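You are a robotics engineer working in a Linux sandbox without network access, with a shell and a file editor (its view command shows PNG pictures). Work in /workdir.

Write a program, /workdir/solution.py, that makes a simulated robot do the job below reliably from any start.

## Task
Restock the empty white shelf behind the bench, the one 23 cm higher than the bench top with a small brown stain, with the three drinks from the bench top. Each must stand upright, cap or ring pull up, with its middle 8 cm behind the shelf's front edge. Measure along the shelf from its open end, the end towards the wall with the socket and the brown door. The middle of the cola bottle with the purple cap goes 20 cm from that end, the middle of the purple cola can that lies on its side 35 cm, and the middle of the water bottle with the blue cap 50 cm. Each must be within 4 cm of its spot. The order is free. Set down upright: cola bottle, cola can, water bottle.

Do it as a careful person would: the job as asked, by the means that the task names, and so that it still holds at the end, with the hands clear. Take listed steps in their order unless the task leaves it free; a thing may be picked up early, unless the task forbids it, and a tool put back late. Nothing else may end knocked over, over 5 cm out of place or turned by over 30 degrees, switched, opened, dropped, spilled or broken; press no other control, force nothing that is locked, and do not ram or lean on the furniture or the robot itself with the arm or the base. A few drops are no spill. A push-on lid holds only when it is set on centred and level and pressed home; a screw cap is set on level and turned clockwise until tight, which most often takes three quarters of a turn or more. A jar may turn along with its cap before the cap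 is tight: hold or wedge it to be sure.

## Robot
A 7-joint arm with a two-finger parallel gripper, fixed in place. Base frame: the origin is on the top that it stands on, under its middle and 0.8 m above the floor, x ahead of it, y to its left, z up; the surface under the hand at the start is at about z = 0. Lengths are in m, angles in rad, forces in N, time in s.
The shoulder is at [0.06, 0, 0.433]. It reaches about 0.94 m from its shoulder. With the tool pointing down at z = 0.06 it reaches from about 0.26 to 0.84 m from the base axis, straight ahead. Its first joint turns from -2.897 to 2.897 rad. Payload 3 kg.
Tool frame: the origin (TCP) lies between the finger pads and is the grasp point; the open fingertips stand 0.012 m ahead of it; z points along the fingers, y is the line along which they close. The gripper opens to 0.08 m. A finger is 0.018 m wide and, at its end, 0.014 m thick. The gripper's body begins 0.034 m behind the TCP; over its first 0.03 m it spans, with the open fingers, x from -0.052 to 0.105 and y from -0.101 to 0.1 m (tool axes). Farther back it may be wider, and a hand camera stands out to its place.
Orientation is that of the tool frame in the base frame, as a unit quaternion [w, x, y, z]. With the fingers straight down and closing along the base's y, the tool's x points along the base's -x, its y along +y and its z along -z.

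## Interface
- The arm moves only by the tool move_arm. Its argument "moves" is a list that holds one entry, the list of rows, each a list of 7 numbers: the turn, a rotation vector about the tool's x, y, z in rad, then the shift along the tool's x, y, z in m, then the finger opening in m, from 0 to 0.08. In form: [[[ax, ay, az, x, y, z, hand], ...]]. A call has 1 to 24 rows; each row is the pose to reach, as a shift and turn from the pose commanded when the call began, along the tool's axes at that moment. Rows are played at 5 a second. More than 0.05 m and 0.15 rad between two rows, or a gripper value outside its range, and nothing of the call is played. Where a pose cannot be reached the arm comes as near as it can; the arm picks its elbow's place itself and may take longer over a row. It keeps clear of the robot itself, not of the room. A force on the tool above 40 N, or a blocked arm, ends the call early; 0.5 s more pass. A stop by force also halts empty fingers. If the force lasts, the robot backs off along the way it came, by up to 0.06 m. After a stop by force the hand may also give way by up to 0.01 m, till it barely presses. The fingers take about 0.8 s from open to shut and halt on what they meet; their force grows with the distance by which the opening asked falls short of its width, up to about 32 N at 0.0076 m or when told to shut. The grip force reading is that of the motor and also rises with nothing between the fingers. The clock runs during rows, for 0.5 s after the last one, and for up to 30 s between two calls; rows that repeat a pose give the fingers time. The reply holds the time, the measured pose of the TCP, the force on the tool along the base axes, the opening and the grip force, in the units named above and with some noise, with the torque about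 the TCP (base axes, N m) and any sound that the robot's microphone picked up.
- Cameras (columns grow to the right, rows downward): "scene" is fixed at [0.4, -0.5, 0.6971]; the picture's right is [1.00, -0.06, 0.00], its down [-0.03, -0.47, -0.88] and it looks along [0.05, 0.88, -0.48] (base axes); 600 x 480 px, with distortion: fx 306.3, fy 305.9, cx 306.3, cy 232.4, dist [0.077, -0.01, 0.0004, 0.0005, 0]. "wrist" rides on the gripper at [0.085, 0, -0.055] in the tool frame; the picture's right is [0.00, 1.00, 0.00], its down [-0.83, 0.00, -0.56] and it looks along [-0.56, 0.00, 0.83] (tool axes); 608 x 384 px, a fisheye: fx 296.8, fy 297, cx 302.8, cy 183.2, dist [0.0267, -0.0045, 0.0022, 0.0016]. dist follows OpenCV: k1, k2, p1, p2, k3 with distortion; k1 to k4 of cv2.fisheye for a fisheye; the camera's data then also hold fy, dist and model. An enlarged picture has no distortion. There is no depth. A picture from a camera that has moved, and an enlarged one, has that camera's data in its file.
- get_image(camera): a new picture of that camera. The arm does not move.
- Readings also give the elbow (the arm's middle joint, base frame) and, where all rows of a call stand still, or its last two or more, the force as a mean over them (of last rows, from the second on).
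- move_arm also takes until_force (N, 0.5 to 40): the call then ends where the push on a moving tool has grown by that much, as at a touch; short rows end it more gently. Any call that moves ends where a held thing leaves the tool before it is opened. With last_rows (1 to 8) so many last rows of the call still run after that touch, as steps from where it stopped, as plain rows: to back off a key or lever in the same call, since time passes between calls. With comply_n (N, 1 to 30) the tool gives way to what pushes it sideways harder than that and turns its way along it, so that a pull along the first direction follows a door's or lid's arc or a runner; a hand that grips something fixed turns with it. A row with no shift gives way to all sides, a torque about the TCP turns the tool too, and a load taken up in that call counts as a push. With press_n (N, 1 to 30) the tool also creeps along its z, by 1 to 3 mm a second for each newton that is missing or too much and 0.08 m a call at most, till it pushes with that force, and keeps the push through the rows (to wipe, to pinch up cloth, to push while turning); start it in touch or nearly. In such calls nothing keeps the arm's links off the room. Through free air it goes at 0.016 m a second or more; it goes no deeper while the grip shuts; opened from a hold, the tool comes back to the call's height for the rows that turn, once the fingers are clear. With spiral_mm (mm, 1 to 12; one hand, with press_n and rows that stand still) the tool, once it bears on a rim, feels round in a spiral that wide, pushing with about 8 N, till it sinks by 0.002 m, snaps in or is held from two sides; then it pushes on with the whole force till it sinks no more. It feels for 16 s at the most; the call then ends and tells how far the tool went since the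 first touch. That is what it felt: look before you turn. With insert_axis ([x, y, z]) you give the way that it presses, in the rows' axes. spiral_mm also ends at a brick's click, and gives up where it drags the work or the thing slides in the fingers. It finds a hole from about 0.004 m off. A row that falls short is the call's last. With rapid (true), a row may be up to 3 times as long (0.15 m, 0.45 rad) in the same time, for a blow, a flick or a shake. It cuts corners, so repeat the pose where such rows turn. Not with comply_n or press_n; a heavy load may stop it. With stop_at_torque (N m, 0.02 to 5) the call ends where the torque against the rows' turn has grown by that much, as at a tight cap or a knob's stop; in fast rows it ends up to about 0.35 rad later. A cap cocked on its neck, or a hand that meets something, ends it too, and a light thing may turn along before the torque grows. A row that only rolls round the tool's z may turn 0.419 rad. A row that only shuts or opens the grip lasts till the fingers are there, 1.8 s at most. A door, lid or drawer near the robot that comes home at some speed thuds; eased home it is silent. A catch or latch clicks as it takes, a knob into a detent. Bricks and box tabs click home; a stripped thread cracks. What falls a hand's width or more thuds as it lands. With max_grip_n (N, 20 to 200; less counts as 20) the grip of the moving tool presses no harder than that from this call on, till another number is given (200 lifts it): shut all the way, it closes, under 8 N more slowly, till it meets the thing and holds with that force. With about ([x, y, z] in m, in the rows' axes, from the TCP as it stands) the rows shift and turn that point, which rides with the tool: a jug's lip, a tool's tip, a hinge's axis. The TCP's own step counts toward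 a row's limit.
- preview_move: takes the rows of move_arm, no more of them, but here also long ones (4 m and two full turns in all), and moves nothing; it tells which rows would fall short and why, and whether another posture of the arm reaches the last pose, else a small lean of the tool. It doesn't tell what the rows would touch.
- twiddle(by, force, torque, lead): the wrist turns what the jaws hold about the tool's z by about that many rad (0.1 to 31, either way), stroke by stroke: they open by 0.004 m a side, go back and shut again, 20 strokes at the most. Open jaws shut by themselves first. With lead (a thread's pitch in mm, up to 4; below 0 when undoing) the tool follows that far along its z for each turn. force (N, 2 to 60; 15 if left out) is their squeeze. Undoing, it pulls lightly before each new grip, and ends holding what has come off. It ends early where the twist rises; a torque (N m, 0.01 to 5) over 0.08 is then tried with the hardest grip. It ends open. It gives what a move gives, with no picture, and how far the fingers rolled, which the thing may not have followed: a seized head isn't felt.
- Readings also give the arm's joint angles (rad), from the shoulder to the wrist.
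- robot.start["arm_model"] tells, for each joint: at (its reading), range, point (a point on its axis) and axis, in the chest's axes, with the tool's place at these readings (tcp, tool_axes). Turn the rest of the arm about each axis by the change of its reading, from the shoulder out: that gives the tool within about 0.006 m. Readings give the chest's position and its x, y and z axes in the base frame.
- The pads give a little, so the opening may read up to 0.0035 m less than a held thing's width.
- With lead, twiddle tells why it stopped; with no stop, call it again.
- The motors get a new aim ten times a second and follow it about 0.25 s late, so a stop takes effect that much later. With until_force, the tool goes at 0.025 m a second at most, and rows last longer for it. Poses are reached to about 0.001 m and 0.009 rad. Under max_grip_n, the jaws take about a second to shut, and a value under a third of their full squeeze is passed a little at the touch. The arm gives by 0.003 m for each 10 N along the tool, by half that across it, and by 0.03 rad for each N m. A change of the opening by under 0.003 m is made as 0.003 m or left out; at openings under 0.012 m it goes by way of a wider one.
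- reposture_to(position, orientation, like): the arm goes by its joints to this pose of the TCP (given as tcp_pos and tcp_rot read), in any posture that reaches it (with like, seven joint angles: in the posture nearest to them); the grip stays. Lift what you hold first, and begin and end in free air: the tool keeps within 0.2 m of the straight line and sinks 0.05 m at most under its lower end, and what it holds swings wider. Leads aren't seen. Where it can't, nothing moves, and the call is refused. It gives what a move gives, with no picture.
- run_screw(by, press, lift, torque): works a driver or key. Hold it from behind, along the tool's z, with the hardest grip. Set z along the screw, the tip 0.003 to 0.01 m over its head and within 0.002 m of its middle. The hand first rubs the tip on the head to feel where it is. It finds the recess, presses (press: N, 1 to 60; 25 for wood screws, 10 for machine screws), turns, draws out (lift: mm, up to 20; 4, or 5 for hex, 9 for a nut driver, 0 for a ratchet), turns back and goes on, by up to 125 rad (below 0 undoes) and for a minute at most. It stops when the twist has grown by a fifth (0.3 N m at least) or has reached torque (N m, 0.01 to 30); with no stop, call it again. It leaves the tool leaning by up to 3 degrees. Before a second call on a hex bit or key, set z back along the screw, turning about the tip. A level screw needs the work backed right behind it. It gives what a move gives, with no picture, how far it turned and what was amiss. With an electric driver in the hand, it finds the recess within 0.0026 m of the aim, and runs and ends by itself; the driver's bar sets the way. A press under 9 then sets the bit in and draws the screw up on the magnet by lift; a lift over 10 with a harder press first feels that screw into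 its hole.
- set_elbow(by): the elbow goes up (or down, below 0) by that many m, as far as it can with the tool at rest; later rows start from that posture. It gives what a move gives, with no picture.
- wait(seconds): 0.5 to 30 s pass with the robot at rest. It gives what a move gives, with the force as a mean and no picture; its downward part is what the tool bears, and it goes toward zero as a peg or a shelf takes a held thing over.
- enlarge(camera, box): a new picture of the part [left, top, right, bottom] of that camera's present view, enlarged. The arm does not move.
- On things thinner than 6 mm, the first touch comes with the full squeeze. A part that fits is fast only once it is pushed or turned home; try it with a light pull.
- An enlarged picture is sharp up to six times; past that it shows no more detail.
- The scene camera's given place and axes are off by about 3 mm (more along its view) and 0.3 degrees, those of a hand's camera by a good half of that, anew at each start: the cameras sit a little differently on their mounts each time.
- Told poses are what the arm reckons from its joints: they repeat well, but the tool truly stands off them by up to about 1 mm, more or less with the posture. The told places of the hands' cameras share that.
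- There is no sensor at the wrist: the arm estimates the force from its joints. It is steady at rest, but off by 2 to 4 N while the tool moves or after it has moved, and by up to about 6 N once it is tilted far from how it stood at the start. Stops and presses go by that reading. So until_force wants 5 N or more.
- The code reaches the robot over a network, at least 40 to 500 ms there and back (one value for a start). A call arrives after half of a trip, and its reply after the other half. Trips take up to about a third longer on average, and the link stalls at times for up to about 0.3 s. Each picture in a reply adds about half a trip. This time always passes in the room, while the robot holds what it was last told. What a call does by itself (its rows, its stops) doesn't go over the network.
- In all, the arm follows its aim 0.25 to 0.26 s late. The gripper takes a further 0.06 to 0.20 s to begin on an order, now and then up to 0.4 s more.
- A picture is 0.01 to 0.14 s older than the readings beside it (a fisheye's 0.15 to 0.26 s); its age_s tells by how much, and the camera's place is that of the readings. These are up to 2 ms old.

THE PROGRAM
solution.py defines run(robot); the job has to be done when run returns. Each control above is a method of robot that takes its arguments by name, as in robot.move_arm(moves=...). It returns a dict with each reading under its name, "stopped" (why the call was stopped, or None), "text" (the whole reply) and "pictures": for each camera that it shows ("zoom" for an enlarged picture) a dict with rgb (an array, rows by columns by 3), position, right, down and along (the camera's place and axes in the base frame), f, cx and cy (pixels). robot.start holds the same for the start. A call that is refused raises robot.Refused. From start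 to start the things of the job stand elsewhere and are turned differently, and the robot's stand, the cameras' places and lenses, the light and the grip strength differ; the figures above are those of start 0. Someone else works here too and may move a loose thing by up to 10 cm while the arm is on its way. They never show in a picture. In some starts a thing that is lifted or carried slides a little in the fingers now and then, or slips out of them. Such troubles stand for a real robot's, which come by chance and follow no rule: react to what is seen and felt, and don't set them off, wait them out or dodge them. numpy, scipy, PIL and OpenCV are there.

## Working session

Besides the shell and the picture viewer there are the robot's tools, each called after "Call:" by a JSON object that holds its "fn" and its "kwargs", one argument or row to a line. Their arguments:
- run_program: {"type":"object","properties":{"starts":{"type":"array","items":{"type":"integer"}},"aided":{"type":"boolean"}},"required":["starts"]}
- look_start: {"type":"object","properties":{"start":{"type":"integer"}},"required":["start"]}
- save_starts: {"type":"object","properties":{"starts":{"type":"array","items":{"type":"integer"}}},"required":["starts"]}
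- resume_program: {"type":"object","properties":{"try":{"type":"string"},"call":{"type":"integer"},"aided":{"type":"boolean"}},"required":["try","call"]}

Start 0 reads:
time_s: 0.0
tcp_pos: [0.3177, 0.2692, 0.5375]
tcp_rot: [0.0, 0.0, 1.0, 0.0]
ft_force: [0.0, 0.0, 0.0]
moment: [0.0, 0.0, 0.0]
gripper_width: 0.08
finger_force: 0.0
joint angles: [1.114, -0.613, -0.239, 2.365, -0.14, 1.379, 0.944]
elbow: [0.0259, -0.1129, 0.7381]
chest position: [0.0001, -0.0001, 0.4328]
chest axes: [[1.0, 0.0, 0.0], [0.0, 1.0, 0.0], [0.0, 0.0, 1.0]]
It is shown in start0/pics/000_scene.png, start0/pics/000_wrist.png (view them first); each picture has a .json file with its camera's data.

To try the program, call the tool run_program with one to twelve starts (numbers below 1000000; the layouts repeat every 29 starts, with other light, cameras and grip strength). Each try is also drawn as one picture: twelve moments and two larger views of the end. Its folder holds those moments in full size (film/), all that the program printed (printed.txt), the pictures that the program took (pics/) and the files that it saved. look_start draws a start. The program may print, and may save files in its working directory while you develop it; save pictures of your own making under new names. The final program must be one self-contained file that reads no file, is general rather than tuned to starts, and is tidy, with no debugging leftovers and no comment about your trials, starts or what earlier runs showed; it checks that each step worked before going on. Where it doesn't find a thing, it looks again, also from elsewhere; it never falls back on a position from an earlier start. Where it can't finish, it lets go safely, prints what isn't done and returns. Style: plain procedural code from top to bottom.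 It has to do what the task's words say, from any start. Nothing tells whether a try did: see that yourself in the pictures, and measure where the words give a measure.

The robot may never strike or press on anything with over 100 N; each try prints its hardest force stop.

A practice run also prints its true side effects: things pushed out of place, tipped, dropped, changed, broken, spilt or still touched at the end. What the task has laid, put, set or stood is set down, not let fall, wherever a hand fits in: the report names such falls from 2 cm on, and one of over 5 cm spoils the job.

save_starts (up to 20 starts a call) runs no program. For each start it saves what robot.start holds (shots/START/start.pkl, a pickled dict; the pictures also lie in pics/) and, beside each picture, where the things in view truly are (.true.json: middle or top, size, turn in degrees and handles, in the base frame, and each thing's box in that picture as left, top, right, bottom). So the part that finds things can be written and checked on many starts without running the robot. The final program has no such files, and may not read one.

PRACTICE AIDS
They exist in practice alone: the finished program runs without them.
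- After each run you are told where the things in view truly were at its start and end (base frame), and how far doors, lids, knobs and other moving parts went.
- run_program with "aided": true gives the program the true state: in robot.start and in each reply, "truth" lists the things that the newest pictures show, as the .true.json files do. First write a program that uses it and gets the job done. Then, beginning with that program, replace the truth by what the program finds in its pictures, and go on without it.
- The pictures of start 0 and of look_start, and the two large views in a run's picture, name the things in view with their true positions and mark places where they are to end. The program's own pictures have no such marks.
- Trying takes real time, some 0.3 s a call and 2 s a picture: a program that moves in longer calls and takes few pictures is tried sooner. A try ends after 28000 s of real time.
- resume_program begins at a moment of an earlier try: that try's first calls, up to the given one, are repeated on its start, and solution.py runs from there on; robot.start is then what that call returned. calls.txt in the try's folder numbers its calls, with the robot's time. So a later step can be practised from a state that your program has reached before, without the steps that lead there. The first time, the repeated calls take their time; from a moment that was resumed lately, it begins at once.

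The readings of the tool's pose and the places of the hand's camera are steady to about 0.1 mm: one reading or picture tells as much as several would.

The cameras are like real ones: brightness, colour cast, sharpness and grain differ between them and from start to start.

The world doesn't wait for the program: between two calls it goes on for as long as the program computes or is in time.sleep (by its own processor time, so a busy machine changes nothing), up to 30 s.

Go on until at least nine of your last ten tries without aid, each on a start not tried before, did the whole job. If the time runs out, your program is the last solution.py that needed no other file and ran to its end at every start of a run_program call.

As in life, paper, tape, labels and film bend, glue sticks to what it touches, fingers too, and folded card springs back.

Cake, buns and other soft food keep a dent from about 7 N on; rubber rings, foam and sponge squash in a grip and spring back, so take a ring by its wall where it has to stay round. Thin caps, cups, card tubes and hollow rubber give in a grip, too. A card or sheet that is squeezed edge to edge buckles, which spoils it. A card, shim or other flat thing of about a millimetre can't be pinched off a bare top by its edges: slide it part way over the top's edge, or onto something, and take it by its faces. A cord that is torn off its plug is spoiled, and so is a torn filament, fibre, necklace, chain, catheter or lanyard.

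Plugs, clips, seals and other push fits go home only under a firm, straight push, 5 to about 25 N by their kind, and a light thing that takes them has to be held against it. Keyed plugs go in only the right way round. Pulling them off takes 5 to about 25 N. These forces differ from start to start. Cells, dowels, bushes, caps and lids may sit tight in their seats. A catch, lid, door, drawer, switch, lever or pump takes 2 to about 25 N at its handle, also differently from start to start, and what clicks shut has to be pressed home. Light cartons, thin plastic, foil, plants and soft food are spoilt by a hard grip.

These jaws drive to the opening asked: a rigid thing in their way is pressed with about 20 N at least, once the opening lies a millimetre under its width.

```bash
cd /workdir; ls -laR . | head -50; cat start0/pics/*.json; nproc; python3 -c "import cv2, numpy, scipy; print(cv2.__version__, numpy.__version__, scipy.__version__)"; pip list 2>/dev/null
```

```text
.:
total 16
drwxr-xr-x  4 agent agent 4096 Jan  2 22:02 .
drwxr-xr-x 22 root  root  4096 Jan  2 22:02 ..
drwxr-xr-x  2 agent agent 4096 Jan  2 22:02 pics
drwxr-xr-x  3 agent agent 4096 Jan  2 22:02 start0

./pics:
total 8
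drwxr-xr-x 2 agent agent 4096 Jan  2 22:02 .
drwxr-xr-x 4 agent agent 4096 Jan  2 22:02 ..

./start0:
total 12
drwxr-xr-x 3 agent agent 4096 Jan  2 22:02 .
drwxr-xr-x 4 agent agent 4096 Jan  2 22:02 ..
drwxr-xr-x 2 agent agent 4096 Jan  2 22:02 pics

./start0/pics:
total 780
drwxr-xr-x 2 agent agent   4096 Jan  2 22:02 .
drwxr-xr-x 3 agent agent   4096 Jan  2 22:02 ..
-rw-r--r-- 1 agent agent    267 Jan  1  1970 000_scene.json
-rw-r--r-- 1 agent agent 432027 Jan  1  1970 000_scene.png
-rw-r--r-- 1 agent agent    271 Jan  1  1970 000_wrist.json
-rw-r--r-- 1 agent agent 346589 Jan  1  1970 000_wrist.png
{"position": [0.4, -0.5, 0.6971], "right": [0.9984, -0.0557, 0.0], "down": [-0.0265, -0.4745, -0.8799], "along": [0.049, 0.8785, -0.4752], "f": 306.3, "cx": 306.3, "cy": 232.4, "fy": 305.9, "dist": [0.077, -0.01, 0.0004, 0.0005, 0], "model": "radial", "age_s": 0.059}{"position": [0.2324, 0.2698, 0.593], "right": [0.0003, 1.0, -0.0009], "down": [0.8275, 0.0003, 0.5615], "along": [0.5615, -0.0009, -0.8275], "f": 296.8, "cx": 302.8, "cy": 183.2, "fy": 297.0, "dist": [0.0267, -0.0045, 0.0022, 0.0016], "model": "fisheye", "age_s": 0.248}2
4.12.0 2.3.5 1.16.1
```

View /workdir/start0/pics/000_scene.png

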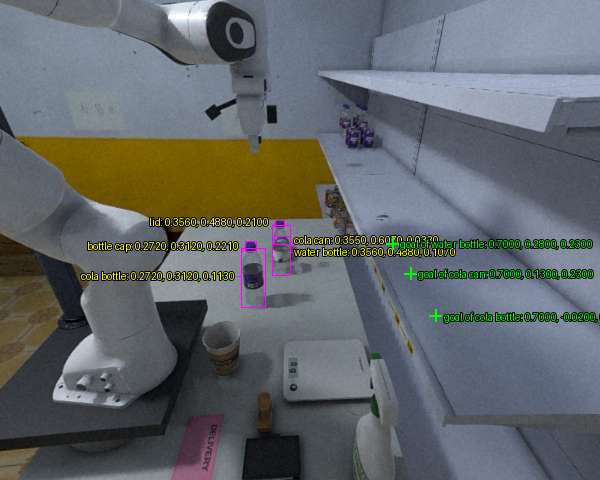

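View /workdir/start0/pics/000_wrist.png

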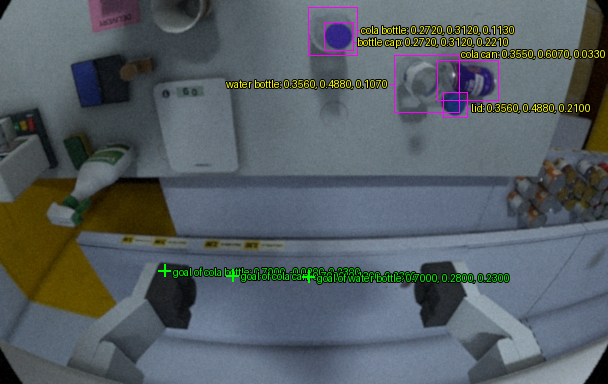

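Call:
{"fn": "save_starts", "kwargs": {
  "starts": [0,1,2,3,4,5,6,7,8,9,10,11,12,13,14,15,16,17,18,19]
}}

```text
shots/0: start.pkl, pics/000_scene.true.json, pics/000_wrist.true.json
shots/1: start.pkl, pics/000_scene.true.json, pics/000_wrist.true.json
shots/2: start.pkl, pics/000_scene.true.json, pics/000_wrist.true.json
shots/3: start.pkl, pics/000_scene.true.json, pics/000_wrist.true.json
shots/4: start.pkl, pics/000_scene.true.json, pics/000_wrist.true.json
shots/5: start.pkl, pics/000_scene.true.json, pics/000_wrist.true.json
shots/6: start.pkl, pics/000_scene.true.json, pics/000_wrist.true.json
shots/7: start.pkl, pics/000_scene.true.json, pics/000_wrist.true.json
shots/8: start.pkl, pics/000_scene.true.json, pics/000_wrist.true.json
shots/9: start.pkl, pics/000_scene.true.json, pics/000_wrist.true.json
shots/10: start.pkl, pics/000_scene.true.json, pics/000_wrist.true.json
shots/11: start.pkl, pics/000_scene.true.json, pics/000_wrist.true.json
shots/12: start.pkl, pics/000_scene.true.json, pics/000_wrist.true.json
shots/13: start.pkl, pics/000_scene.true.json, pics/000_wrist.true.json
shots/14: start.pkl, pics/000_scene.true.json, pics/000_wrist.true.json
shots/15: start.pkl, pics/000_scene.true.json, pics/000_wrist.true.json
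shots/16: start.pkl, pics/000_scene.true.json, pics/000_wrist.true.json
shots/17: start.pkl, pics/000_scene.true.json, pics/000_wrist.true.json
shots/18: start.pkl, pics/000_scene.true.json, pics/000_wrist.true.json
shots/19: start.pkl, pics/000_scene.true.json, pics/000_wrist.true.json
```

Call:
{"fn": "look_start", "kwargs": {
  "start": 1
}}

```text
time_s: 0.0
tcp_pos: [0.3925, 0.0621, 0.5205]
tcp_rot: [0.0, 0.0, 1.0, 0.0]
ft_force: [0.0, 0.0, 0.0]
moment: [0.0, 0.0, 0.0]
gripper_width: 0.0799
finger_force: 0.2
joint angles: [0.325, -0.712, -0.108, 2.487, -0.072, 1.365, 0.257]
elbow: [-0.0741, -0.0539, 0.7261]
chest position: [0.0001, 0.0, 0.4329]
chest axes: [[1.0, 0.0, 0.0], [0.0, 1.0, 0.0], [0.0, 0.0, 1.0]]
pictures: runs/002_start1/pics/000_scene.png, runs/002_start1/pics/000_wrist.png
```

Call:
{"fn": "save_starts", "kwargs": {
  "starts": [20,21,22,23,24,25,26,27,28,29,30,31]
}}

```text
shots/20: start.pkl, pics/000_scene.true.json, pics/000_wrist.true.json
shots/21: start.pkl, pics/000_scene.true.json, pics/000_wrist.true.json
shots/22: start.pkl, pics/000_scene.true.json, pics/000_wrist.true.json
shots/23: start.pkl, pics/000_scene.true.json, pics/000_wrist.true.json
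shots/24: start.pkl, pics/000_scene.true.json, pics/000_wrist.true.json
shots/25: start.pkl, pics/000_scene.true.json, pics/000_wrist.true.json
shots/26: start.pkl, pics/000_scene.true.json, pics/000_wrist.true.json
shots/27: start.pkl, pics/000_scene.true.json, pics/000_wrist.true.json
shots/28: start.pkl, pics/000_scene.true.json, pics/000_wrist.true.json
shots/29: start.pkl, pics/000_scene.true.json, pics/000_wrist.true.json
shots/30: start.pkl, pics/000_scene.true.json, pics/000_wrist.true.json
shots/31: start.pkl, pics/000_scene.true.json, pics/000_wrist.true.json
```

```bash
cd /workdir; ls -R shots/0; cat shots/0/pics/*.true.json; python3 -c "
import pickle
d=pickle.load(open('shots/0/start.pkl','rb'))
for k,v in d.items():
    if k!='pictures': print(k, repr(v))
for k,v in d['pictures'].items():
    print(k,{a:(b if a!='rgb' else b.shape) for a,b in v.items()})
"
```

```text
shots/0:
pics
start.pkl

shots/0/pics:
000_scene.json
000_scene.png
000_scene.true.json
000_wrist.json
000_wrist.png
000_wrist.true.json
{"time_s": 0.0, "things": [{"name": "cola bottle", "centre": [0.272, 0.312, 0.113], "size": [0.065, 0.065, 0.226], "yaw": 110.0, "tilt": 0, "foot_top_z": [0.0, 0.226], "box": [241, 248, 265, 307]}, {"name": "bench rack drinks shelf", "top": [0.812, 0.38, 0.23], "size": [0.35, 1.14], "yaw": 0.0}, {"name": "cola can", "centre": [0.355, 0.607, 0.033], "size": [0.066, 0.066, 0.115], "yaw": 0.0, "tilt": 90, "foot_top_z": [-0.004, 0.071], "box": [274, 236, 290, 244]}, {"name": "water bottle", "centre": [0.356, 0.488, 0.107], "size": [0.064, 0.064, 0.213], "yaw": 177.0, "tilt": 0, "foot_top_z": [0.0, 0.213], "box": [272, 225, 290, 275]}, {"name": "bottle cap", "centre": [0.272, 0.312, 0.221], "size": [0.031, 0.031, 0.016], "yaw": 110.0, "tilt": 0, "foot_top_z": [0.214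, 0.229], "box": [245, 241, 256, 251]}, {"name": "lid", "centre": [0.356, 0.488, 0.21], "size": [0.032, 0.032, 0.013], "yaw": 177.0, "tilt": 0, "foot_top_z": [0.204, 0.217], "box": [275, 220, 284, 227]}]}{"time_s": 0.0, "things": [{"name": "cola bottle", "centre": [0.272, 0.312, 0.113], "size": [0.065, 0.065, 0.226], "yaw": 110.0, "tilt": 0, "foot_top_z": [0.0, 0.226], "box": [308, 7, 357, 55]}, {"name": "bench rack drinks shelf", "top": [0.812, 0.38, 0.23], "size": [0.35, 1.14], "yaw": 0.0}, {"name": "cola can", "centre": [0.355, 0.607, 0.033], "size": [0.066, 0.066, 0.115], "yaw": 0.0, "tilt": 90, "foot_top_z": [-0.004, 0.071], "box": [437, 60, 498, 100]}, {"name": "water bottle", "centre": [0.356, 0.488, 0.107], "size": [0.064, 0.064, 0.213], "yaw": 177.0, "tilt": 0, "foot_top_z": [0.0, 0.213], "box": [394, 55, 459, 112]}, {"name": "bottle cap", "centre": [0.272, 0.312, 0.221], "size": [0.031, 0.031, 0.016], "yaw": 110.0, "tilt": 0, "foot_top_z": [0.214, 0.229], "box": [324, 22, 353, 50]}, {"name": "lid", "centre": [0.356, 0.488, 0.21], "size": [0.032, 0.032, 0.013], "yaw": 177.0, "tilt": 0, "foot_top_z": [0.204, 0.217], "box": [443, 92, 467, 117]}]}stopped None
text 'time_s: 0.0\ntcp_pos: [0.3177, 0.2692, 0.5375]\ntcp_rot: [0.0, 0.0, 1.0, 0.0]\nft_force: [0.0, 0.0, 0.0]\nmoment: [0.0, 0.0, 0.0]\ngripper_width: 0.08\nfinger_force: 0.0\njoint angles: [1.114, -0.613, -0.239, 2.365, -0.14, 1.379, 0.944]\nelbow: [0.0259, -0.1129, 0.7381]\nchest position: [0.0001, -0.0001, 0.4328]\nchest axes: [[1.0, 0.0, 0.0], [0.0, 1.0, 0.0], [0.0, 0.0, 1.0]]'
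time_s 0.0
tcp_pos [0.3177, 0.2692, 0.5375]
tcp_rot [0.0, 0.0, 1.0, 0.0]
ft_force [0.0, 0.0, 0.0]
moment [0.0, 0.0, 0.0]
gripper_width 0.08
finger_force 0.0
joint angles [1.114, -0.613, -0.239, 2.365, -0.14, 1.379, 0.944]
elbow [0.0259, -0.1129, 0.7381]
chest position [0.0001, -0.0001, 0.4328]
chest axes [[1.0, 0.0, 0.0], [0.0, 1.0, 0.0], [0.0, 0.0, 1.0]]
arm_model {'at': [1.11352, -0.61296, -0.23928, 2.36405, -0.1398, 1.37951, 0.94352], 'range': [[-2.86234, 2.86234], [-1.72788, 1.72788], [-2.86234, 2.86234], [0.10472, 3.03687], [-2.86234, 2.86234], [-0.57596, 3.12414], [-3.64774, 2.07694]], 'point': [[0.06, 0.0, 0.0], [0.06, 0.0, 0.0], [-0.0203, -0.1631, 0.2585], [0.0262, -0.1129, 0.3046], [0.266, 0.1981, 0.3115], [0.266, 0.1981, 0.3115], [0.3176, 0.2692, 0.2045]], 'axis': [[0.0, 0.0, 1.0], [-0.8973, 0.4415, 0.0], [-0.254, -0.5162, 0.8179], [-0.7861, 0.6029, 0.1364], [0.5763, 0.7947, -0.1908], [-0.8096, 0.587, -0.0003], [-0.0002, -0.0008, -1.0]], 'slides': [False, False, False, False, False, False, False], 'tcp': [0.3176, 0.2692, 0.1045], 'tool_axes': [[-1.0, 0.0001, 0.0002], [0.0001, 1.0, -0.0008], [-0.0002, -0.0008, -1.0]]}
scene {'position': array([ 0.4   , -0.5   ,  0.6971]), 'right': array([ 0.9984, -0.0557,  0.    ]), 'down': array([-0.0265, -0.4745, -0.8799]), 'along': array([ 0.049 ,  0.8785, -0.4752]), 'f': 306.3, 'cx': 306.3, 'cy': 232.4, 'fy': 305.9, 'dist': array([ 0.077 , -0.01  ,  0.0004,  0.0005,  0.    ]), 'model': 'radial', 'age_s': 0.059, 'rgb': (480, 600, 3)}
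wrist {'position': array([0.2324, 0.2698, 0.593 ]), 'right': array([ 3.e-04,  1.e+00, -9.e-04]), 'down': array([8.275e-01, 3.000e-04, 5.615e-01]), 'along': array([ 0.5615, -0.0009, -0.8275]), 'f': 296.8, 'cx': 302.8, 'cy': 183.2, 'fy': 297.0, 'dist': array([ 0.0267, -0.0045,  0.0022,  0.0016]), 'model': 'fisheye', 'age_s': 0.248, 'rgb': (384, 608, 3)}
```

View /workdir/runs/002_start1/pics/000_scene.png

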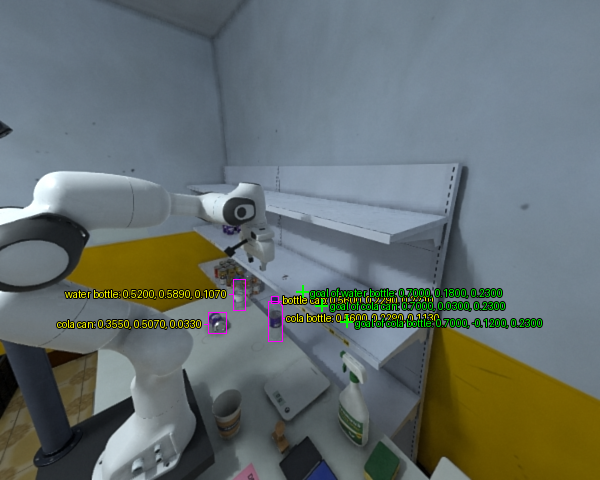

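View /workdir/runs/002_start1/pics/000_wrist.png

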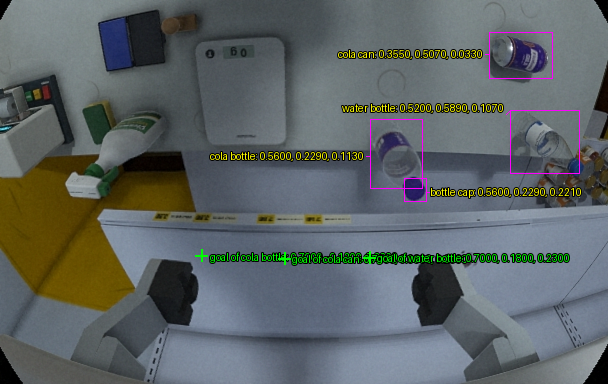

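```bash
cd /workdir; cat > tab.py <<'E'
import json,pickle,numpy as np
for s in range(32):
    d=pickle.load(open(f'shots/{s}/start.pkl','rb'))
    T={}
    for c in ('scene','wrist'):
        for t in json.load(open(f'shots/{s}/pics/000_{c}.true.json'))['things']: T[t['name']]=t
    sc=d['pictures']['scene'];w=d['pictures']['wrist']
    print(s,'tcp',d['tcp_pos'],d['tcp_rot'],'scene',sc['position'],np.round(sc['along'],2),sc['f'],sc['rgb'].shape,'wf',w['f'],w['rgb'].shape)
    for n,t in T.items():
        if n in('lid','bottle cap'): continue
        print('     ',n,t.get('centre',t.get('top')),t['size'],t['yaw'],t.get('tilt'))
E
python3 tab.py
```

```text
0 tcp [0.3177, 0.2692, 0.5375] [0.0, 0.0, 1.0, 0.0] scene [ 0.4    -0.5     0.6971] [ 0.05  0.88 -0.48] 306.3 (480, 600, 3) wf 296.8 (384, 608, 3)
      cola bottle [0.272, 0.312, 0.113] [0.065, 0.065, 0.226] 110.0 0
      bench rack drinks shelf [0.812, 0.38, 0.23] [0.35, 1.14] 0.0 None
      cola can [0.355, 0.607, 0.033] [0.066, 0.066, 0.115] 0.0 90
      water bottle [0.356, 0.488, 0.107] [0.064, 0.064, 0.213] 177.0 0
1 tcp [0.3925, 0.0621, 0.5205] [0.0, 0.0, 1.0, 0.0] scene [ 0.05  -0.65   0.857] [ 0.61  0.74 -0.28] 227.3 (480, 600, 3) wf 296.8 (384, 608, 3)
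      cola bottle [0.56, 0.229, 0.113] [0.065, 0.065, 0.226] 99.0 0
      bench rack drinks shelf [0.812, 0.28, 0.23] [0.35, 1.14] 0.0 None
      cola can [0.355, 0.507, 0.033] [0.066, 0.066, 0.115] 0.0 90
      water bottle [0.52, 0.589, 0.107] [0.064, 0.064, 0.213] 104.0 0
2 tcp [0.4381, 0.17, 0.5154] [0.0, 0.0, 1.0, 0.0] scene [ 0.22  -0.5    0.697] [ 0.37  0.87 -0.33] 279.8 (480, 600, 3) wf 296.8 (384, 608, 3)
      cola bottle [0.2, 0.391, 0.113] [0.065, 0.065, 0.226] -24.0 0
      bench rack drinks shelf [0.812, 0.43, 0.23] [0.35, 1.14] 0.0 None
      cola can [0.355, 0.657, 0.033] [0.066, 0.066, 0.115] 0.0 90
      water bottle [0.537, 0.584, 0.107] [0.064, 0.064, 0.213] 40.0 0Traceback (most recent call last):
  File "/workdir/tab.py", line 11, in <module>
    print('     ',n,t.get('centre',t.get('top')),t['size'],t['yaw'],t.get('tilt'))
                                                 ~^^^^^^^^
KeyError: 'size'
```

```bash
cd /workdir; cat > mont.py <<'E'
import pickle,numpy as np,cv2
for k in range(2):
  for c,nc,n in(('scene',3,9),('wrist',3,12)):
    ims=[pickle.load(open(f'shots/{s}/start.pkl','rb'))['pictures'][c]['rgb'].copy() for s in range(k*n,k*n+n)]
    for i,im in enumerate(ims): cv2.putText(im,str(k*n+i),(5,25),0,0.8,(255,0,0),2)
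    ims=[cv2.resize(i,(ims[0].shape[1],ims[0].shape[0])) for i in ims]
    m=np.vstack([np.hstack(ims[i:i+nc]) for i in range(0,n,nc)])
    cv2.imwrite(f'pics/m_{c}{k}.png',m[...,::-1])
E
python3 mont.py
```

```text
(no output)
```

```bash
cd /workdir; sed -i "s/t\['size'\],t\['yaw'\]/t.get('size'),t.get('yaw')/" tab.py; python3 tab.py; grep -o '"name": "[^"]*"' -h shots/*/pics/*.true.json | sort | uniq -c; cat shots/3/pics/000_scene.true.json
```

```text
0 tcp [0.3177, 0.2692, 0.5375] [0.0, 0.0, 1.0, 0.0] scene [ 0.4    -0.5     0.6971] [ 0.05  0.88 -0.48] 306.3 (480, 600, 3) wf 296.8 (384, 608, 3)
      cola bottle [0.272, 0.312, 0.113] [0.065, 0.065, 0.226] 110.0 0
      bench rack drinks shelf [0.812, 0.38, 0.23] [0.35, 1.14] 0.0 None
      cola can [0.355, 0.607, 0.033] [0.066, 0.066, 0.115] 0.0 90
      water bottle [0.356, 0.488, 0.107] [0.064, 0.064, 0.213] 177.0 0
1 tcp [0.3925, 0.0621, 0.5205] [0.0, 0.0, 1.0, 0.0] scene [ 0.05  -0.65   0.857] [ 0.61  0.74 -0.28] 227.3 (480, 600, 3) wf 296.8 (384, 608, 3)
      cola bottle [0.56, 0.229, 0.113] [0.065, 0.065, 0.226] 99.0 0
      bench rack drinks shelf [0.812, 0.28, 0.23] [0.35, 1.14] 0.0 None
      cola can [0.355, 0.507, 0.033] [0.066, 0.066, 0.115] 0.0 90
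      water bottle [0.52, 0.589, 0.107] [0.064, 0.064, 0.213] 104.0 0
2 tcp [0.4381, 0.17, 0.5154] [0.0, 0.0, 1.0, 0.0] scene [ 0.22  -0.5    0.697] [ 0.37  0.87 -0.33] 279.8 (480, 600, 3) wf 296.8 (384, 608, 3)
      cola bottle [0.2, 0.391, 0.113] [0.065, 0.065, 0.226] -24.0 0
      bench rack drinks shelf [0.812, 0.43, 0.23] [0.35, 1.14] 0.0 None
      cola can [0.355, 0.657, 0.033] [0.066, 0.066, 0.115] 0.0 90
      water bottle [0.537, 0.584, 0.107] [0.064, 0.064, 0.213] 40.0 0
      spray bottle trigger [0.535, -0.103, 0.225] None None None
3 tcp [0.2336, 0.3938, 0.5751] [0.003, -0.001, 1.0, -0.001] scene [ 0.22  -0.5    0.697] [ 0.46  0.82 -0.33] 254.7 (480, 600, 3) wf 296.8 (384, 608, 3)
      cola bottle [0.18, 0.328, 0.113] [0.065, 0.065, 0.226] 63.0 0
      bench rack drinks shelf [0.812, 0.38, 0.23] [0.35, 1.14] 0.0 None
      cola can [0.355, 0.607, 0.033] [0.066, 0.066, 0.115] 0.0 90
      water bottle [0.564, 0.402, 0.107] [0.064, 0.064, 0.213] 178.0 0
4 tcp [0.1518, 0.0026, 0.4981] [-0.335, 0.008, 0.942, 0.001] scene [ 0.05   -0.5     0.6971] [ 0.44  0.51 -0.74] 215.8 (480, 600, 3) wf 296.8 (384, 608, 3)
      cola bottle [0.424, 0.082, 0.113] [0.065, 0.065, 0.226] 102.0 0
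      bench rack drinks shelf [0.808, -0.341, 0.23] [0.35, 1.14] -45.0 None
      cola can [0.645, 0.143, 0.033] [0.066, 0.066, 0.115] -45.0 90
      water bottle [0.767, 0.031, 0.107] [0.064, 0.064, 0.213] 179.0 0
5 tcp [0.3917, -0.2859, 0.5383] [0.0, -0.001, 1.0, 0.0] scene [ 0.05   -0.65    0.6971] [ 0.39  0.73 -0.56] 302.5 (480, 600, 3) wf 296.8 (384, 608, 3)
      cola bottle [0.358, 0.188, 0.113] [0.065, 0.065, 0.226] -89.0 0
      bench rack drinks shelf [0.878, -0.27, 0.23] [0.35, 1.14] -45.0 None
      cola can [0.716, 0.214, 0.033] [0.066, 0.066, 0.115] -45.0 90
      water bottle [0.728, 0.032, 0.107] [0.064, 0.064, 0.213] -44.0 0
      spray bottle trigger [0.305, -0.451, 0.225] None None None
6 tcp [0.1558, 0.3466, 0.546] [0.0, 0.0, 1.0, 0.0] scene [ 0.4   -0.65   0.697] [-0.17  0.91 -0.39] 277.3 (480, 600, 3) wf 296.8 (384, 608, 3)
      cola bottle [0.179, 0.413, 0.113] [0.065, 0.065, 0.226] 154.0 0
      bench rack drinks shelf [0.812, 0.33, 0.23] [0.35, 1.14] 0.0 None
      cola can [0.355, 0.557, 0.033] [0.066, 0.066, 0.115] 0.0 90
      water bottle [0.574, 0.543, 0.107] [0.064, 0.064, 0.213] -141.0 0
7 tcp [0.2157, 0.3705, 0.5473] [0.0, 0.0, 1.0, 0.0] scene [ 0.4    -0.5     0.8571] [-0.02  0.78 -0.62] 272.6 (480, 600, 3) wf 296.8 (384, 608, 3)
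      cola bottle [0.179, 0.253, 0.113] [0.065, 0.065, 0.226] -179.0 0
      bench rack drinks shelf [0.812, 0.43, 0.23] [0.35, 1.14] 0.0 None
      cola can [0.355, 0.657, 0.033] [0.066, 0.066, 0.115] 0.0 90
      water bottle [0.46, 0.743, 0.107] [0.064, 0.064, 0.213] 21.0 0
8 tcp [0.1508, 0.003, 0.4976] [-0.339, 0.008, 0.941, 0.003] scene [ 0.05  -0.5    0.857] [ 0.36  0.4  -0.84] 304.0 (480, 600, 3) wf 296.8 (384, 608, 3)
      cola bottle [0.39, -0.069, 0.113] [0.065, 0.065, 0.226] -70.0 0
      bench rack drinks shelf [0.808, -0.341, 0.23] [0.35, 1.14] -45.0 None
      cola can [0.645, 0.143, 0.033] [0.066, 0.066, 0.115] -45.0 90
      water bottle [0.742, 0.11, 0.107] [0.064, 0.064, 0.213] -28.0 0
9 tcp [0.4276, 0.2296, 0.493] [0.0, 0.0, 1.0, 0.0] scene [ 0.4   -0.5    0.857] [ 0.45  0.75 -0.49] 266.2 (480, 600, 3) wf 296.8 (384, 608, 3)
      cola bottle [0.415, 0.259, 0.113] [0.065, 0.065, 0.226] 102.0 0
      bench rack drinks shelf [0.812, 0.43, 0.23] [0.35, 1.14] 0.0 None
      cola can [0.355, 0.657, 0.033] [0.066, 0.066, 0.115] 0.0 90
      water bottle [0.443, 0.534, 0.107] [0.064, 0.064, 0.213] -79.0 0
      spray bottle trigger [0.535, -0.103, 0.225] None None None
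10 tcp [0.5062, -0.0418, 0.5108] [-0.001, 0.0, 1.0, 0.0] scene [ 0.4   -0.65   0.857] [ 0.12  0.94 -0.32] 241.2 (480, 600, 3) wf 296.8 (384, 608, 3)
      cola bottle [0.258, 0.326, 0.113] [0.065, 0.065, 0.226] -24.0 0
      bench rack drinks shelf [0.812, 0.38, 0.23] [0.35, 1.14] 0.0 None
      cola can [0.355, 0.607, 0.033] [0.066, 0.066, 0.115] 0.0 90
      water bottle [0.521, 0.526, 0.107] [0.064, 0.064, 0.213] 64.0 0
      spray bottle trigger [0.535, -0.153, 0.225] None None None
      spray bottle [0.535, -0.19, 0.135] [0.111, 0.058, 0.27] -90.0 0
11 tcp [0.5408, 0.0352, 0.5187] [-0.002, 0.0, 1.0, 0.0] scene [ 0.4    -0.5     0.8571] [-0.12  0.72 -0.69] 259.8 (480, 600, 3) wf 296.8 (384, 608, 3)
      cola bottle [0.453, 0.151, 0.113] [0.065, 0.065, 0.226] -129.0 0
      bench rack drinks shelf [0.812, 0.33, 0.23] [0.35, 1.14] 0.0 None
      cola can [0.355, 0.557, 0.033] [0.066, 0.066, 0.115] 0.0 90
      water bottle [0.491, 0.339, 0.107] [0.064, 0.064, 0.213] -144.0 0
      spray bottle trigger [0.535, -0.203, 0.225] None None None
12 tcp [0.3655, 0.2857, 0.5121] [0.0, 0.0, 1.0, 0.0] scene [0.4   0.65  0.857] [ 0.42 -0.4  -0.81] 218.6 (480, 600, 3) wf 296.8 (384, 608, 3)
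      cola bottle [0.388, 0.166, 0.113] [0.065, 0.065, 0.226] -161.0 0
      bench rack drinks shelf [0.812, 0.33, 0.23] [0.35, 1.14] 0.0 None
      cola can [0.355, 0.557, 0.033] [0.066, 0.066, 0.115] 0.0 90
      water bottle [0.511, 0.269, 0.107] [0.064, 0.064, 0.213] -134.0 0
13 tcp [0.496, -0.1394, 0.4921] [0.001, 0.0, 1.0, 0.001] scene [0.22  0.65  0.857] [ 0.6  -0.35 -0.72] 241.4 (480, 600, 3) wf 296.8 (384, 608, 3)
      cola bottle [0.57, 0.288, 0.113] [0.065, 0.065, 0.226] 27.0 0
      bench rack drinks shelf [0.812, 0.28, 0.23] [0.35, 1.14] 0.0 None
      cola can [0.355, 0.507, 0.033] [0.066, 0.066, 0.115] 0.0 90
      water bottle [0.268, 0.337, 0.107] [0.064, 0.064, 0.213] 64.0 0
      spray bottle trigger [0.535, -0.253, 0.225] None None None
      spray bottle [0.535, -0.29, 0.135] [0.111, 0.058, 0.27] -90.0 0
14 tcp [0.4115, 0.1538, 0.5805] [0.0, 0.0, 1.0, 0.0] scene [0.05  0.65  0.697] [ 0.63 -0.49 -0.6 ] 216.2 (480, 600, 3) wf 296.8 (384, 608, 3)
      cola bottle [0.328, 0.243, 0.113] [0.065, 0.065, 0.226] -75.0 0
      bench rack drinks shelf [0.812, 0.28, 0.23] [0.35, 1.14] 0.0 None
      cola can [0.355, 0.507, 0.033] [0.066, 0.066, 0.115] 0.0 90
      water bottle [0.581, 0.493, 0.107] [0.064, 0.064, 0.213] 83.0 0
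15 tcp [0.4109, 0.0147, 0.5039] [0.0, -0.002, 1.0, -0.002] scene [0.22  0.5   0.857] [ 0.18 -0.48 -0.86] 236.9 (480, 600, 3) wf 296.8 (384, 608, 3)
      cola bottle [0.324, 0.373, 0.113] [0.065, 0.065, 0.226] 172.0 0
      bench rack drinks shelf [0.812, 0.33, 0.23] [0.35, 1.14] 0.0 None
      cola can [0.355, 0.557, 0.033] [0.066, 0.066, 0.115] 0.0 90
      water bottle [0.511, 0.276, 0.107] [0.064, 0.064, 0.213] -104.0 0
      spray bottle trigger [0.535, -0.203, 0.225] None None None
16 tcp [0.3365, 0.4094, 0.5256] [0.0, -0.001, 1.0, 0.0] scene [0.05  0.5   0.697] [ 0.62 -0.35 -0.7 ] 236.5 (480, 600, 3) wf 296.8 (384, 608, 3)
      cola bottle [0.387, 0.442, 0.113] [0.065, 0.065, 0.226] -175.0 0
      bench rack drinks shelf [0.812, 0.33, 0.23] [0.35, 1.14] 0.0 None
      cola can [0.355, 0.557, 0.033] [0.066, 0.066, 0.115] 0.0 90
      water bottle [0.462, 0.176, 0.107] [0.064, 0.064, 0.213] 152.0 0
17 tcp [0.4867, -0.0617, 0.508] [0.001, 0.0, 1.0, 0.0] scene [0.22  0.65  0.857] [ 0.31 -0.56 -0.76] 248.9 (480, 600, 3) wf 296.8 (384, 608, 3)
      cola bottle [0.294, 0.147, 0.113] [0.065, 0.065, 0.226] 9.0 0
      bench rack drinks shelf [0.812, 0.33, 0.23] [0.35, 1.14] 0.0 None
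      cola can [0.355, 0.557, 0.033] [0.066, 0.066, 0.115] 0.0 90
      water bottle [0.355, 0.245, 0.107] [0.064, 0.064, 0.213] -132.0 0
      spray bottle trigger [0.535, -0.203, 0.225] None None None
18 tcp [0.378, 0.1135, 0.5324] [0.0, 0.0, 1.0, 0.0] scene [ 0.4    -0.5     0.8571] [-0.19  0.69 -0.7 ] 223.1 (480, 600, 3) wf 296.8 (384, 608, 3)
      cola bottle [0.358, 0.337, 0.113] [0.065, 0.065, 0.226] 41.0 0
      bench rack drinks shelf [0.812, 0.38, 0.23] [0.35, 1.14] 0.0 None
      cola can [0.355, 0.607, 0.033] [0.066, 0.066, 0.115] 0.0 90
      water bottle [0.44, 0.677, 0.107] [0.064, 0.064, 0.213] -156.0 0
      spray bottle trigger [0.535, -0.153, 0.225] None None None
19 tcp [0.4992, 0.2149, 0.4733] [0.0, 0.0, 1.0, 0.0] scene [ 0.4    -0.5     0.8571] [ 0.5   0.53 -0.69] 265.8 (480, 600, 3) wf 296.8 (384, 608, 3)
      cola bottle [0.381, 0.08, 0.113] [0.065, 0.065, 0.226] -110.0 0
      bench rack drinks shelf [0.812, 0.28, 0.23] [0.35, 1.14] 0.0 None
      cola can [0.355, 0.507, 0.033] [0.066, 0.066, 0.115] 0.0 90
      water bottle [0.365, 0.192, 0.107] [0.064, 0.064, 0.213] -15.0 0
20 tcp [0.4206, 0.1937, 0.4952] [0.0, 0.0, 1.0, 0.0] scene [0.4    0.65   0.6971] [ 0.37 -0.52 -0.77] 191.6 (480, 600, 3) wf 296.8 (384, 608, 3)
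      cola bottle [0.292, 0.158, 0.113] [0.065, 0.065, 0.226] -177.0 0
      bench rack drinks shelf [0.812, 0.33, 0.23] [0.35, 1.14] 0.0 None
      cola can [0.355, 0.557, 0.033] [0.066, 0.066, 0.115] 0.0 90
      water bottle [0.291, 0.436, 0.107] [0.064, 0.064, 0.213] -67.0 0
21 tcp [0.4196, 0.2824, 0.5144] [0.0, 0.0, 1.0, 0.0] scene [ 0.4   -0.5    0.857] [-0.24  0.66 -0.71] 252.2 (480, 600, 3) wf 296.8 (384, 608, 3)
      cola bottle [0.238, 0.34, 0.113] [0.065, 0.065, 0.226] -139.0 0
      bench rack drinks shelf [0.812, 0.38, 0.23] [0.35, 1.14] 0.0 None
      cola can [0.355, 0.607, 0.033] [0.066, 0.066, 0.115] 0.0 90
      water bottle [0.455, 0.417, 0.107] [0.064, 0.064, 0.213] -108.0 0
22 tcp [0.4197, 0.33, 0.4956] [0.0, 0.001, 1.0, 0.0] scene [0.4   0.65  0.697] [-0.13 -0.65 -0.75] 242.8 (480, 600, 3) wf 296.8 (384, 608, 3)
      cola bottle [0.399, 0.332, 0.113] [0.065, 0.065, 0.226] -56.0 0
      bench rack drinks shelf [0.812, 0.28, 0.23] [0.35, 1.14] 0.0 None
      cola can [0.355, 0.507, 0.033] [0.066, 0.066, 0.115] 0.0 90
      water bottle [0.493, 0.205, 0.107] [0.064, 0.064, 0.213] -130.0 0
23 tcp [0.3495, 0.4348, 0.505] [0.0, 0.0, 1.0, 0.0] scene [ 0.4   -0.5    0.857] [ 0.41  0.66 -0.63] 271.8 (480, 600, 3) wf 296.8 (384, 608, 3)
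      cola bottle [0.469, 0.256, 0.113] [0.065, 0.065, 0.226] 115.0 0
      bench rack drinks shelf [0.812, 0.33, 0.23] [0.35, 1.14] 0.0 None
      cola can [0.355, 0.557, 0.033] [0.066, 0.066, 0.115] 0.0 90
      water bottle [0.31, 0.32, 0.107] [0.064, 0.064, 0.213] 145.0 0
24 tcp [0.1513, 0.0025, 0.4978] [-0.336, 0.009, 0.942, 0.0] scene [ 0.05   -0.5     0.6971] [ 0.44  0.55 -0.71] 210.0 (480, 600, 3) wf 296.8 (384, 608, 3)
      cola bottle [0.385, -0.091, 0.113] [0.065, 0.065, 0.226] 172.0 0
      bench rack drinks shelf [0.808, -0.341, 0.23] [0.35, 1.14] -45.0 None
      cola can [0.645, 0.143, 0.033] [0.066, 0.066, 0.115] -45.0 90
      water bottle [0.618, -0.044, 0.107] [0.064, 0.064, 0.213] -2.0 0
25 tcp [0.2841, 0.3742, 0.5818] [0.001, 0.0, 1.0, -0.001] scene [ 0.4   -0.5    0.697] [-0.1   0.86 -0.5 ] 228.1 (480, 600, 3) wf 296.8 (384, 608, 3)
      cola bottle [0.257, 0.472, 0.113] [0.065, 0.065, 0.226] -69.0 0
      bench rack drinks shelf [0.812, 0.33, 0.23] [0.35, 1.14] 0.0 None
      cola can [0.355, 0.557, 0.033] [0.066, 0.066, 0.115] 0.0 90
      water bottle [0.287, 0.31, 0.107] [0.064, 0.064, 0.213] -60.0 0
26 tcp [0.4145, 0.2223, 0.5137] [0.001, -0.001, 1.0, -0.001] scene [ 0.4    -0.5     0.8571] [ 0.46  0.66 -0.6 ] 304.8 (480, 600, 3) wf 296.8 (384, 608, 3)
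      cola bottle [0.37, 0.386, 0.113] [0.065, 0.065, 0.226] 1.0 0
      bench rack drinks shelf [0.812, 0.38, 0.23] [0.35, 1.14] 0.0 None
      cola can [0.355, 0.607, 0.033] [0.066, 0.066, 0.115] 0.0 90
      water bottle [0.498, 0.261, 0.107] [0.064, 0.064, 0.213] 11.0 0
27 tcp [0.422, -0.0146, 0.5168] [0.0, 0.001, 1.0, 0.0] scene [ 0.22   -0.65    0.8571] [ 0.58  0.48 -0.66] 249.3 (480, 600, 3) wf 296.8 (384, 608, 3)
      cola bottle [0.42, 0.385, 0.113] [0.065, 0.065, 0.226] -92.0 0
      bench rack drinks shelf [0.812, 0.28, 0.23] [0.35, 1.14] 0.0 None
      cola can [0.355, 0.507, 0.033] [0.066, 0.066, 0.115] 0.0 90
      water bottle [0.548, 0.158, 0.107] [0.064, 0.064, 0.213] 17.0 0
      spray bottle trigger [0.535, -0.253, 0.225] None None None
28 tcp [0.4629, 0.308, 0.5651] [0.0, -0.001, 1.0, 0.0] scene [ 0.4   -0.65   0.697] [ 0.24  0.84 -0.48] 284.2 (480, 600, 3) wf 296.8 (384, 608, 3)
      cola bottle [0.217, 0.295, 0.113] [0.065, 0.065, 0.226] 35.0 0
      bench rack drinks shelf [0.812, 0.33, 0.23] [0.35, 1.14] 0.0 None
      cola can [0.355, 0.557, 0.033] [0.066, 0.066, 0.115] 0.0 90
      water bottle [0.542, 0.468, 0.107] [0.064, 0.064, 0.213] -155.0 0
29 tcp [0.1505, 0.3525, 0.5667] [0.0, 0.0, 1.0, 0.0] scene [ 0.4    -0.65    0.6971] [ 0.05  0.93 -0.37] 286.6 (480, 600, 3) wf 296.8 (384, 608, 3)
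      cola bottle [0.272, 0.312, 0.113] [0.065, 0.065, 0.226] 110.0 0
      bench rack drinks shelf [0.812, 0.38, 0.23] [0.35, 1.14] 0.0 None
      cola can [0.355, 0.607, 0.033] [0.066, 0.066, 0.115] 0.0 90
      water bottle [0.356, 0.488, 0.107] [0.064, 0.064, 0.213] 177.0 0
30 tcp [0.1879, 0.4522, 0.5087] [0.0, 0.0, 1.0, 0.0] scene [ 0.4   -0.5    0.857] [ 0.05  0.72 -0.69] 236.7 (480, 600, 3) wf 296.8 (384, 608, 3)
      cola bottle [0.56, 0.229, 0.113] [0.065, 0.065, 0.226] 99.0 0
      bench rack drinks shelf [0.812, 0.28, 0.23] [0.35, 1.14] 0.0 None
      cola can [0.355, 0.507, 0.033] [0.066, 0.066, 0.115] 0.0 90
      water bottle [0.52, 0.589, 0.107] [0.064, 0.064, 0.213] 104.0 0
31 tcp [0.486, -0.0026, 0.5208] [-0.001, -0.002, 1.0, 0.001] scene [0.22  0.5   0.857] [ 0.24 -0.46 -0.85] 191.6 (480, 600, 3) wf 296.8 (384, 608, 3)
      cola bottle [0.2, 0.391, 0.113] [0.065, 0.065, 0.226] -24.0 0
      bench rack drinks shelf [0.812, 0.43, 0.23] [0.35, 1.14] 0.0 None
      cola can [0.355, 0.657, 0.033] [0.066, 0.066, 0.115] 0.0 90
      water bottle [0.537, 0.584, 0.107] [0.064, 0.064, 0.213] 40.0 0
      spray bottle trigger [0.535, -0.103, 0.225] None None None
     64 "name": "bench rack drinks shelf"
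     50 "name": "bottle cap"
     64 "name": "cola bottle"
     64 "name": "cola can"
     34 "name": "lid"
     22 "name": "spray bottle trigger"
      4 "name": "spray bottle"
     64 "name": "water bottle"
{"time_s": 0.0, "things": [{"name": "cola bottle", "centre": [0.18, 0.328, 0.113], "size": [0.065, 0.065, 0.226], "yaw": 63.0, "tilt": 0, "foot_top_z": [0.0, 0.226], "box": [158, 301, 190, 362]}, {"name": "bench rack drinks shelf", "top": [0.812, 0.38, 0.23], "size": [0.35, 1.14], "yaw": 0.0}, {"name": "cola can", "centre": [0.355, 0.607, 0.033], "size": [0.066, 0.066, 0.115], "yaw": 0.0, "tilt": 90, "foot_top_z": [-0.004, 0.071], "box": [207, 282, 226, 305]}, {"name": "water bottle", "centre": [0.564, 0.402, 0.107], "size": [0.064, 0.064, 0.213], "yaw": 178.0, "tilt": 0, "foot_top_z": [0.0, 0.213], "box": [267, 268, 283, 312]}, {"name": "bottle cap", "centre": [0.18, 0.328, 0.221], "size": [0.031, 0.031, 0.016], "yaw": 62.0, "tilt": 0, "foot_top_z": [0.214, 0.229], "box": [161, 295, 174, 305]}]}
```

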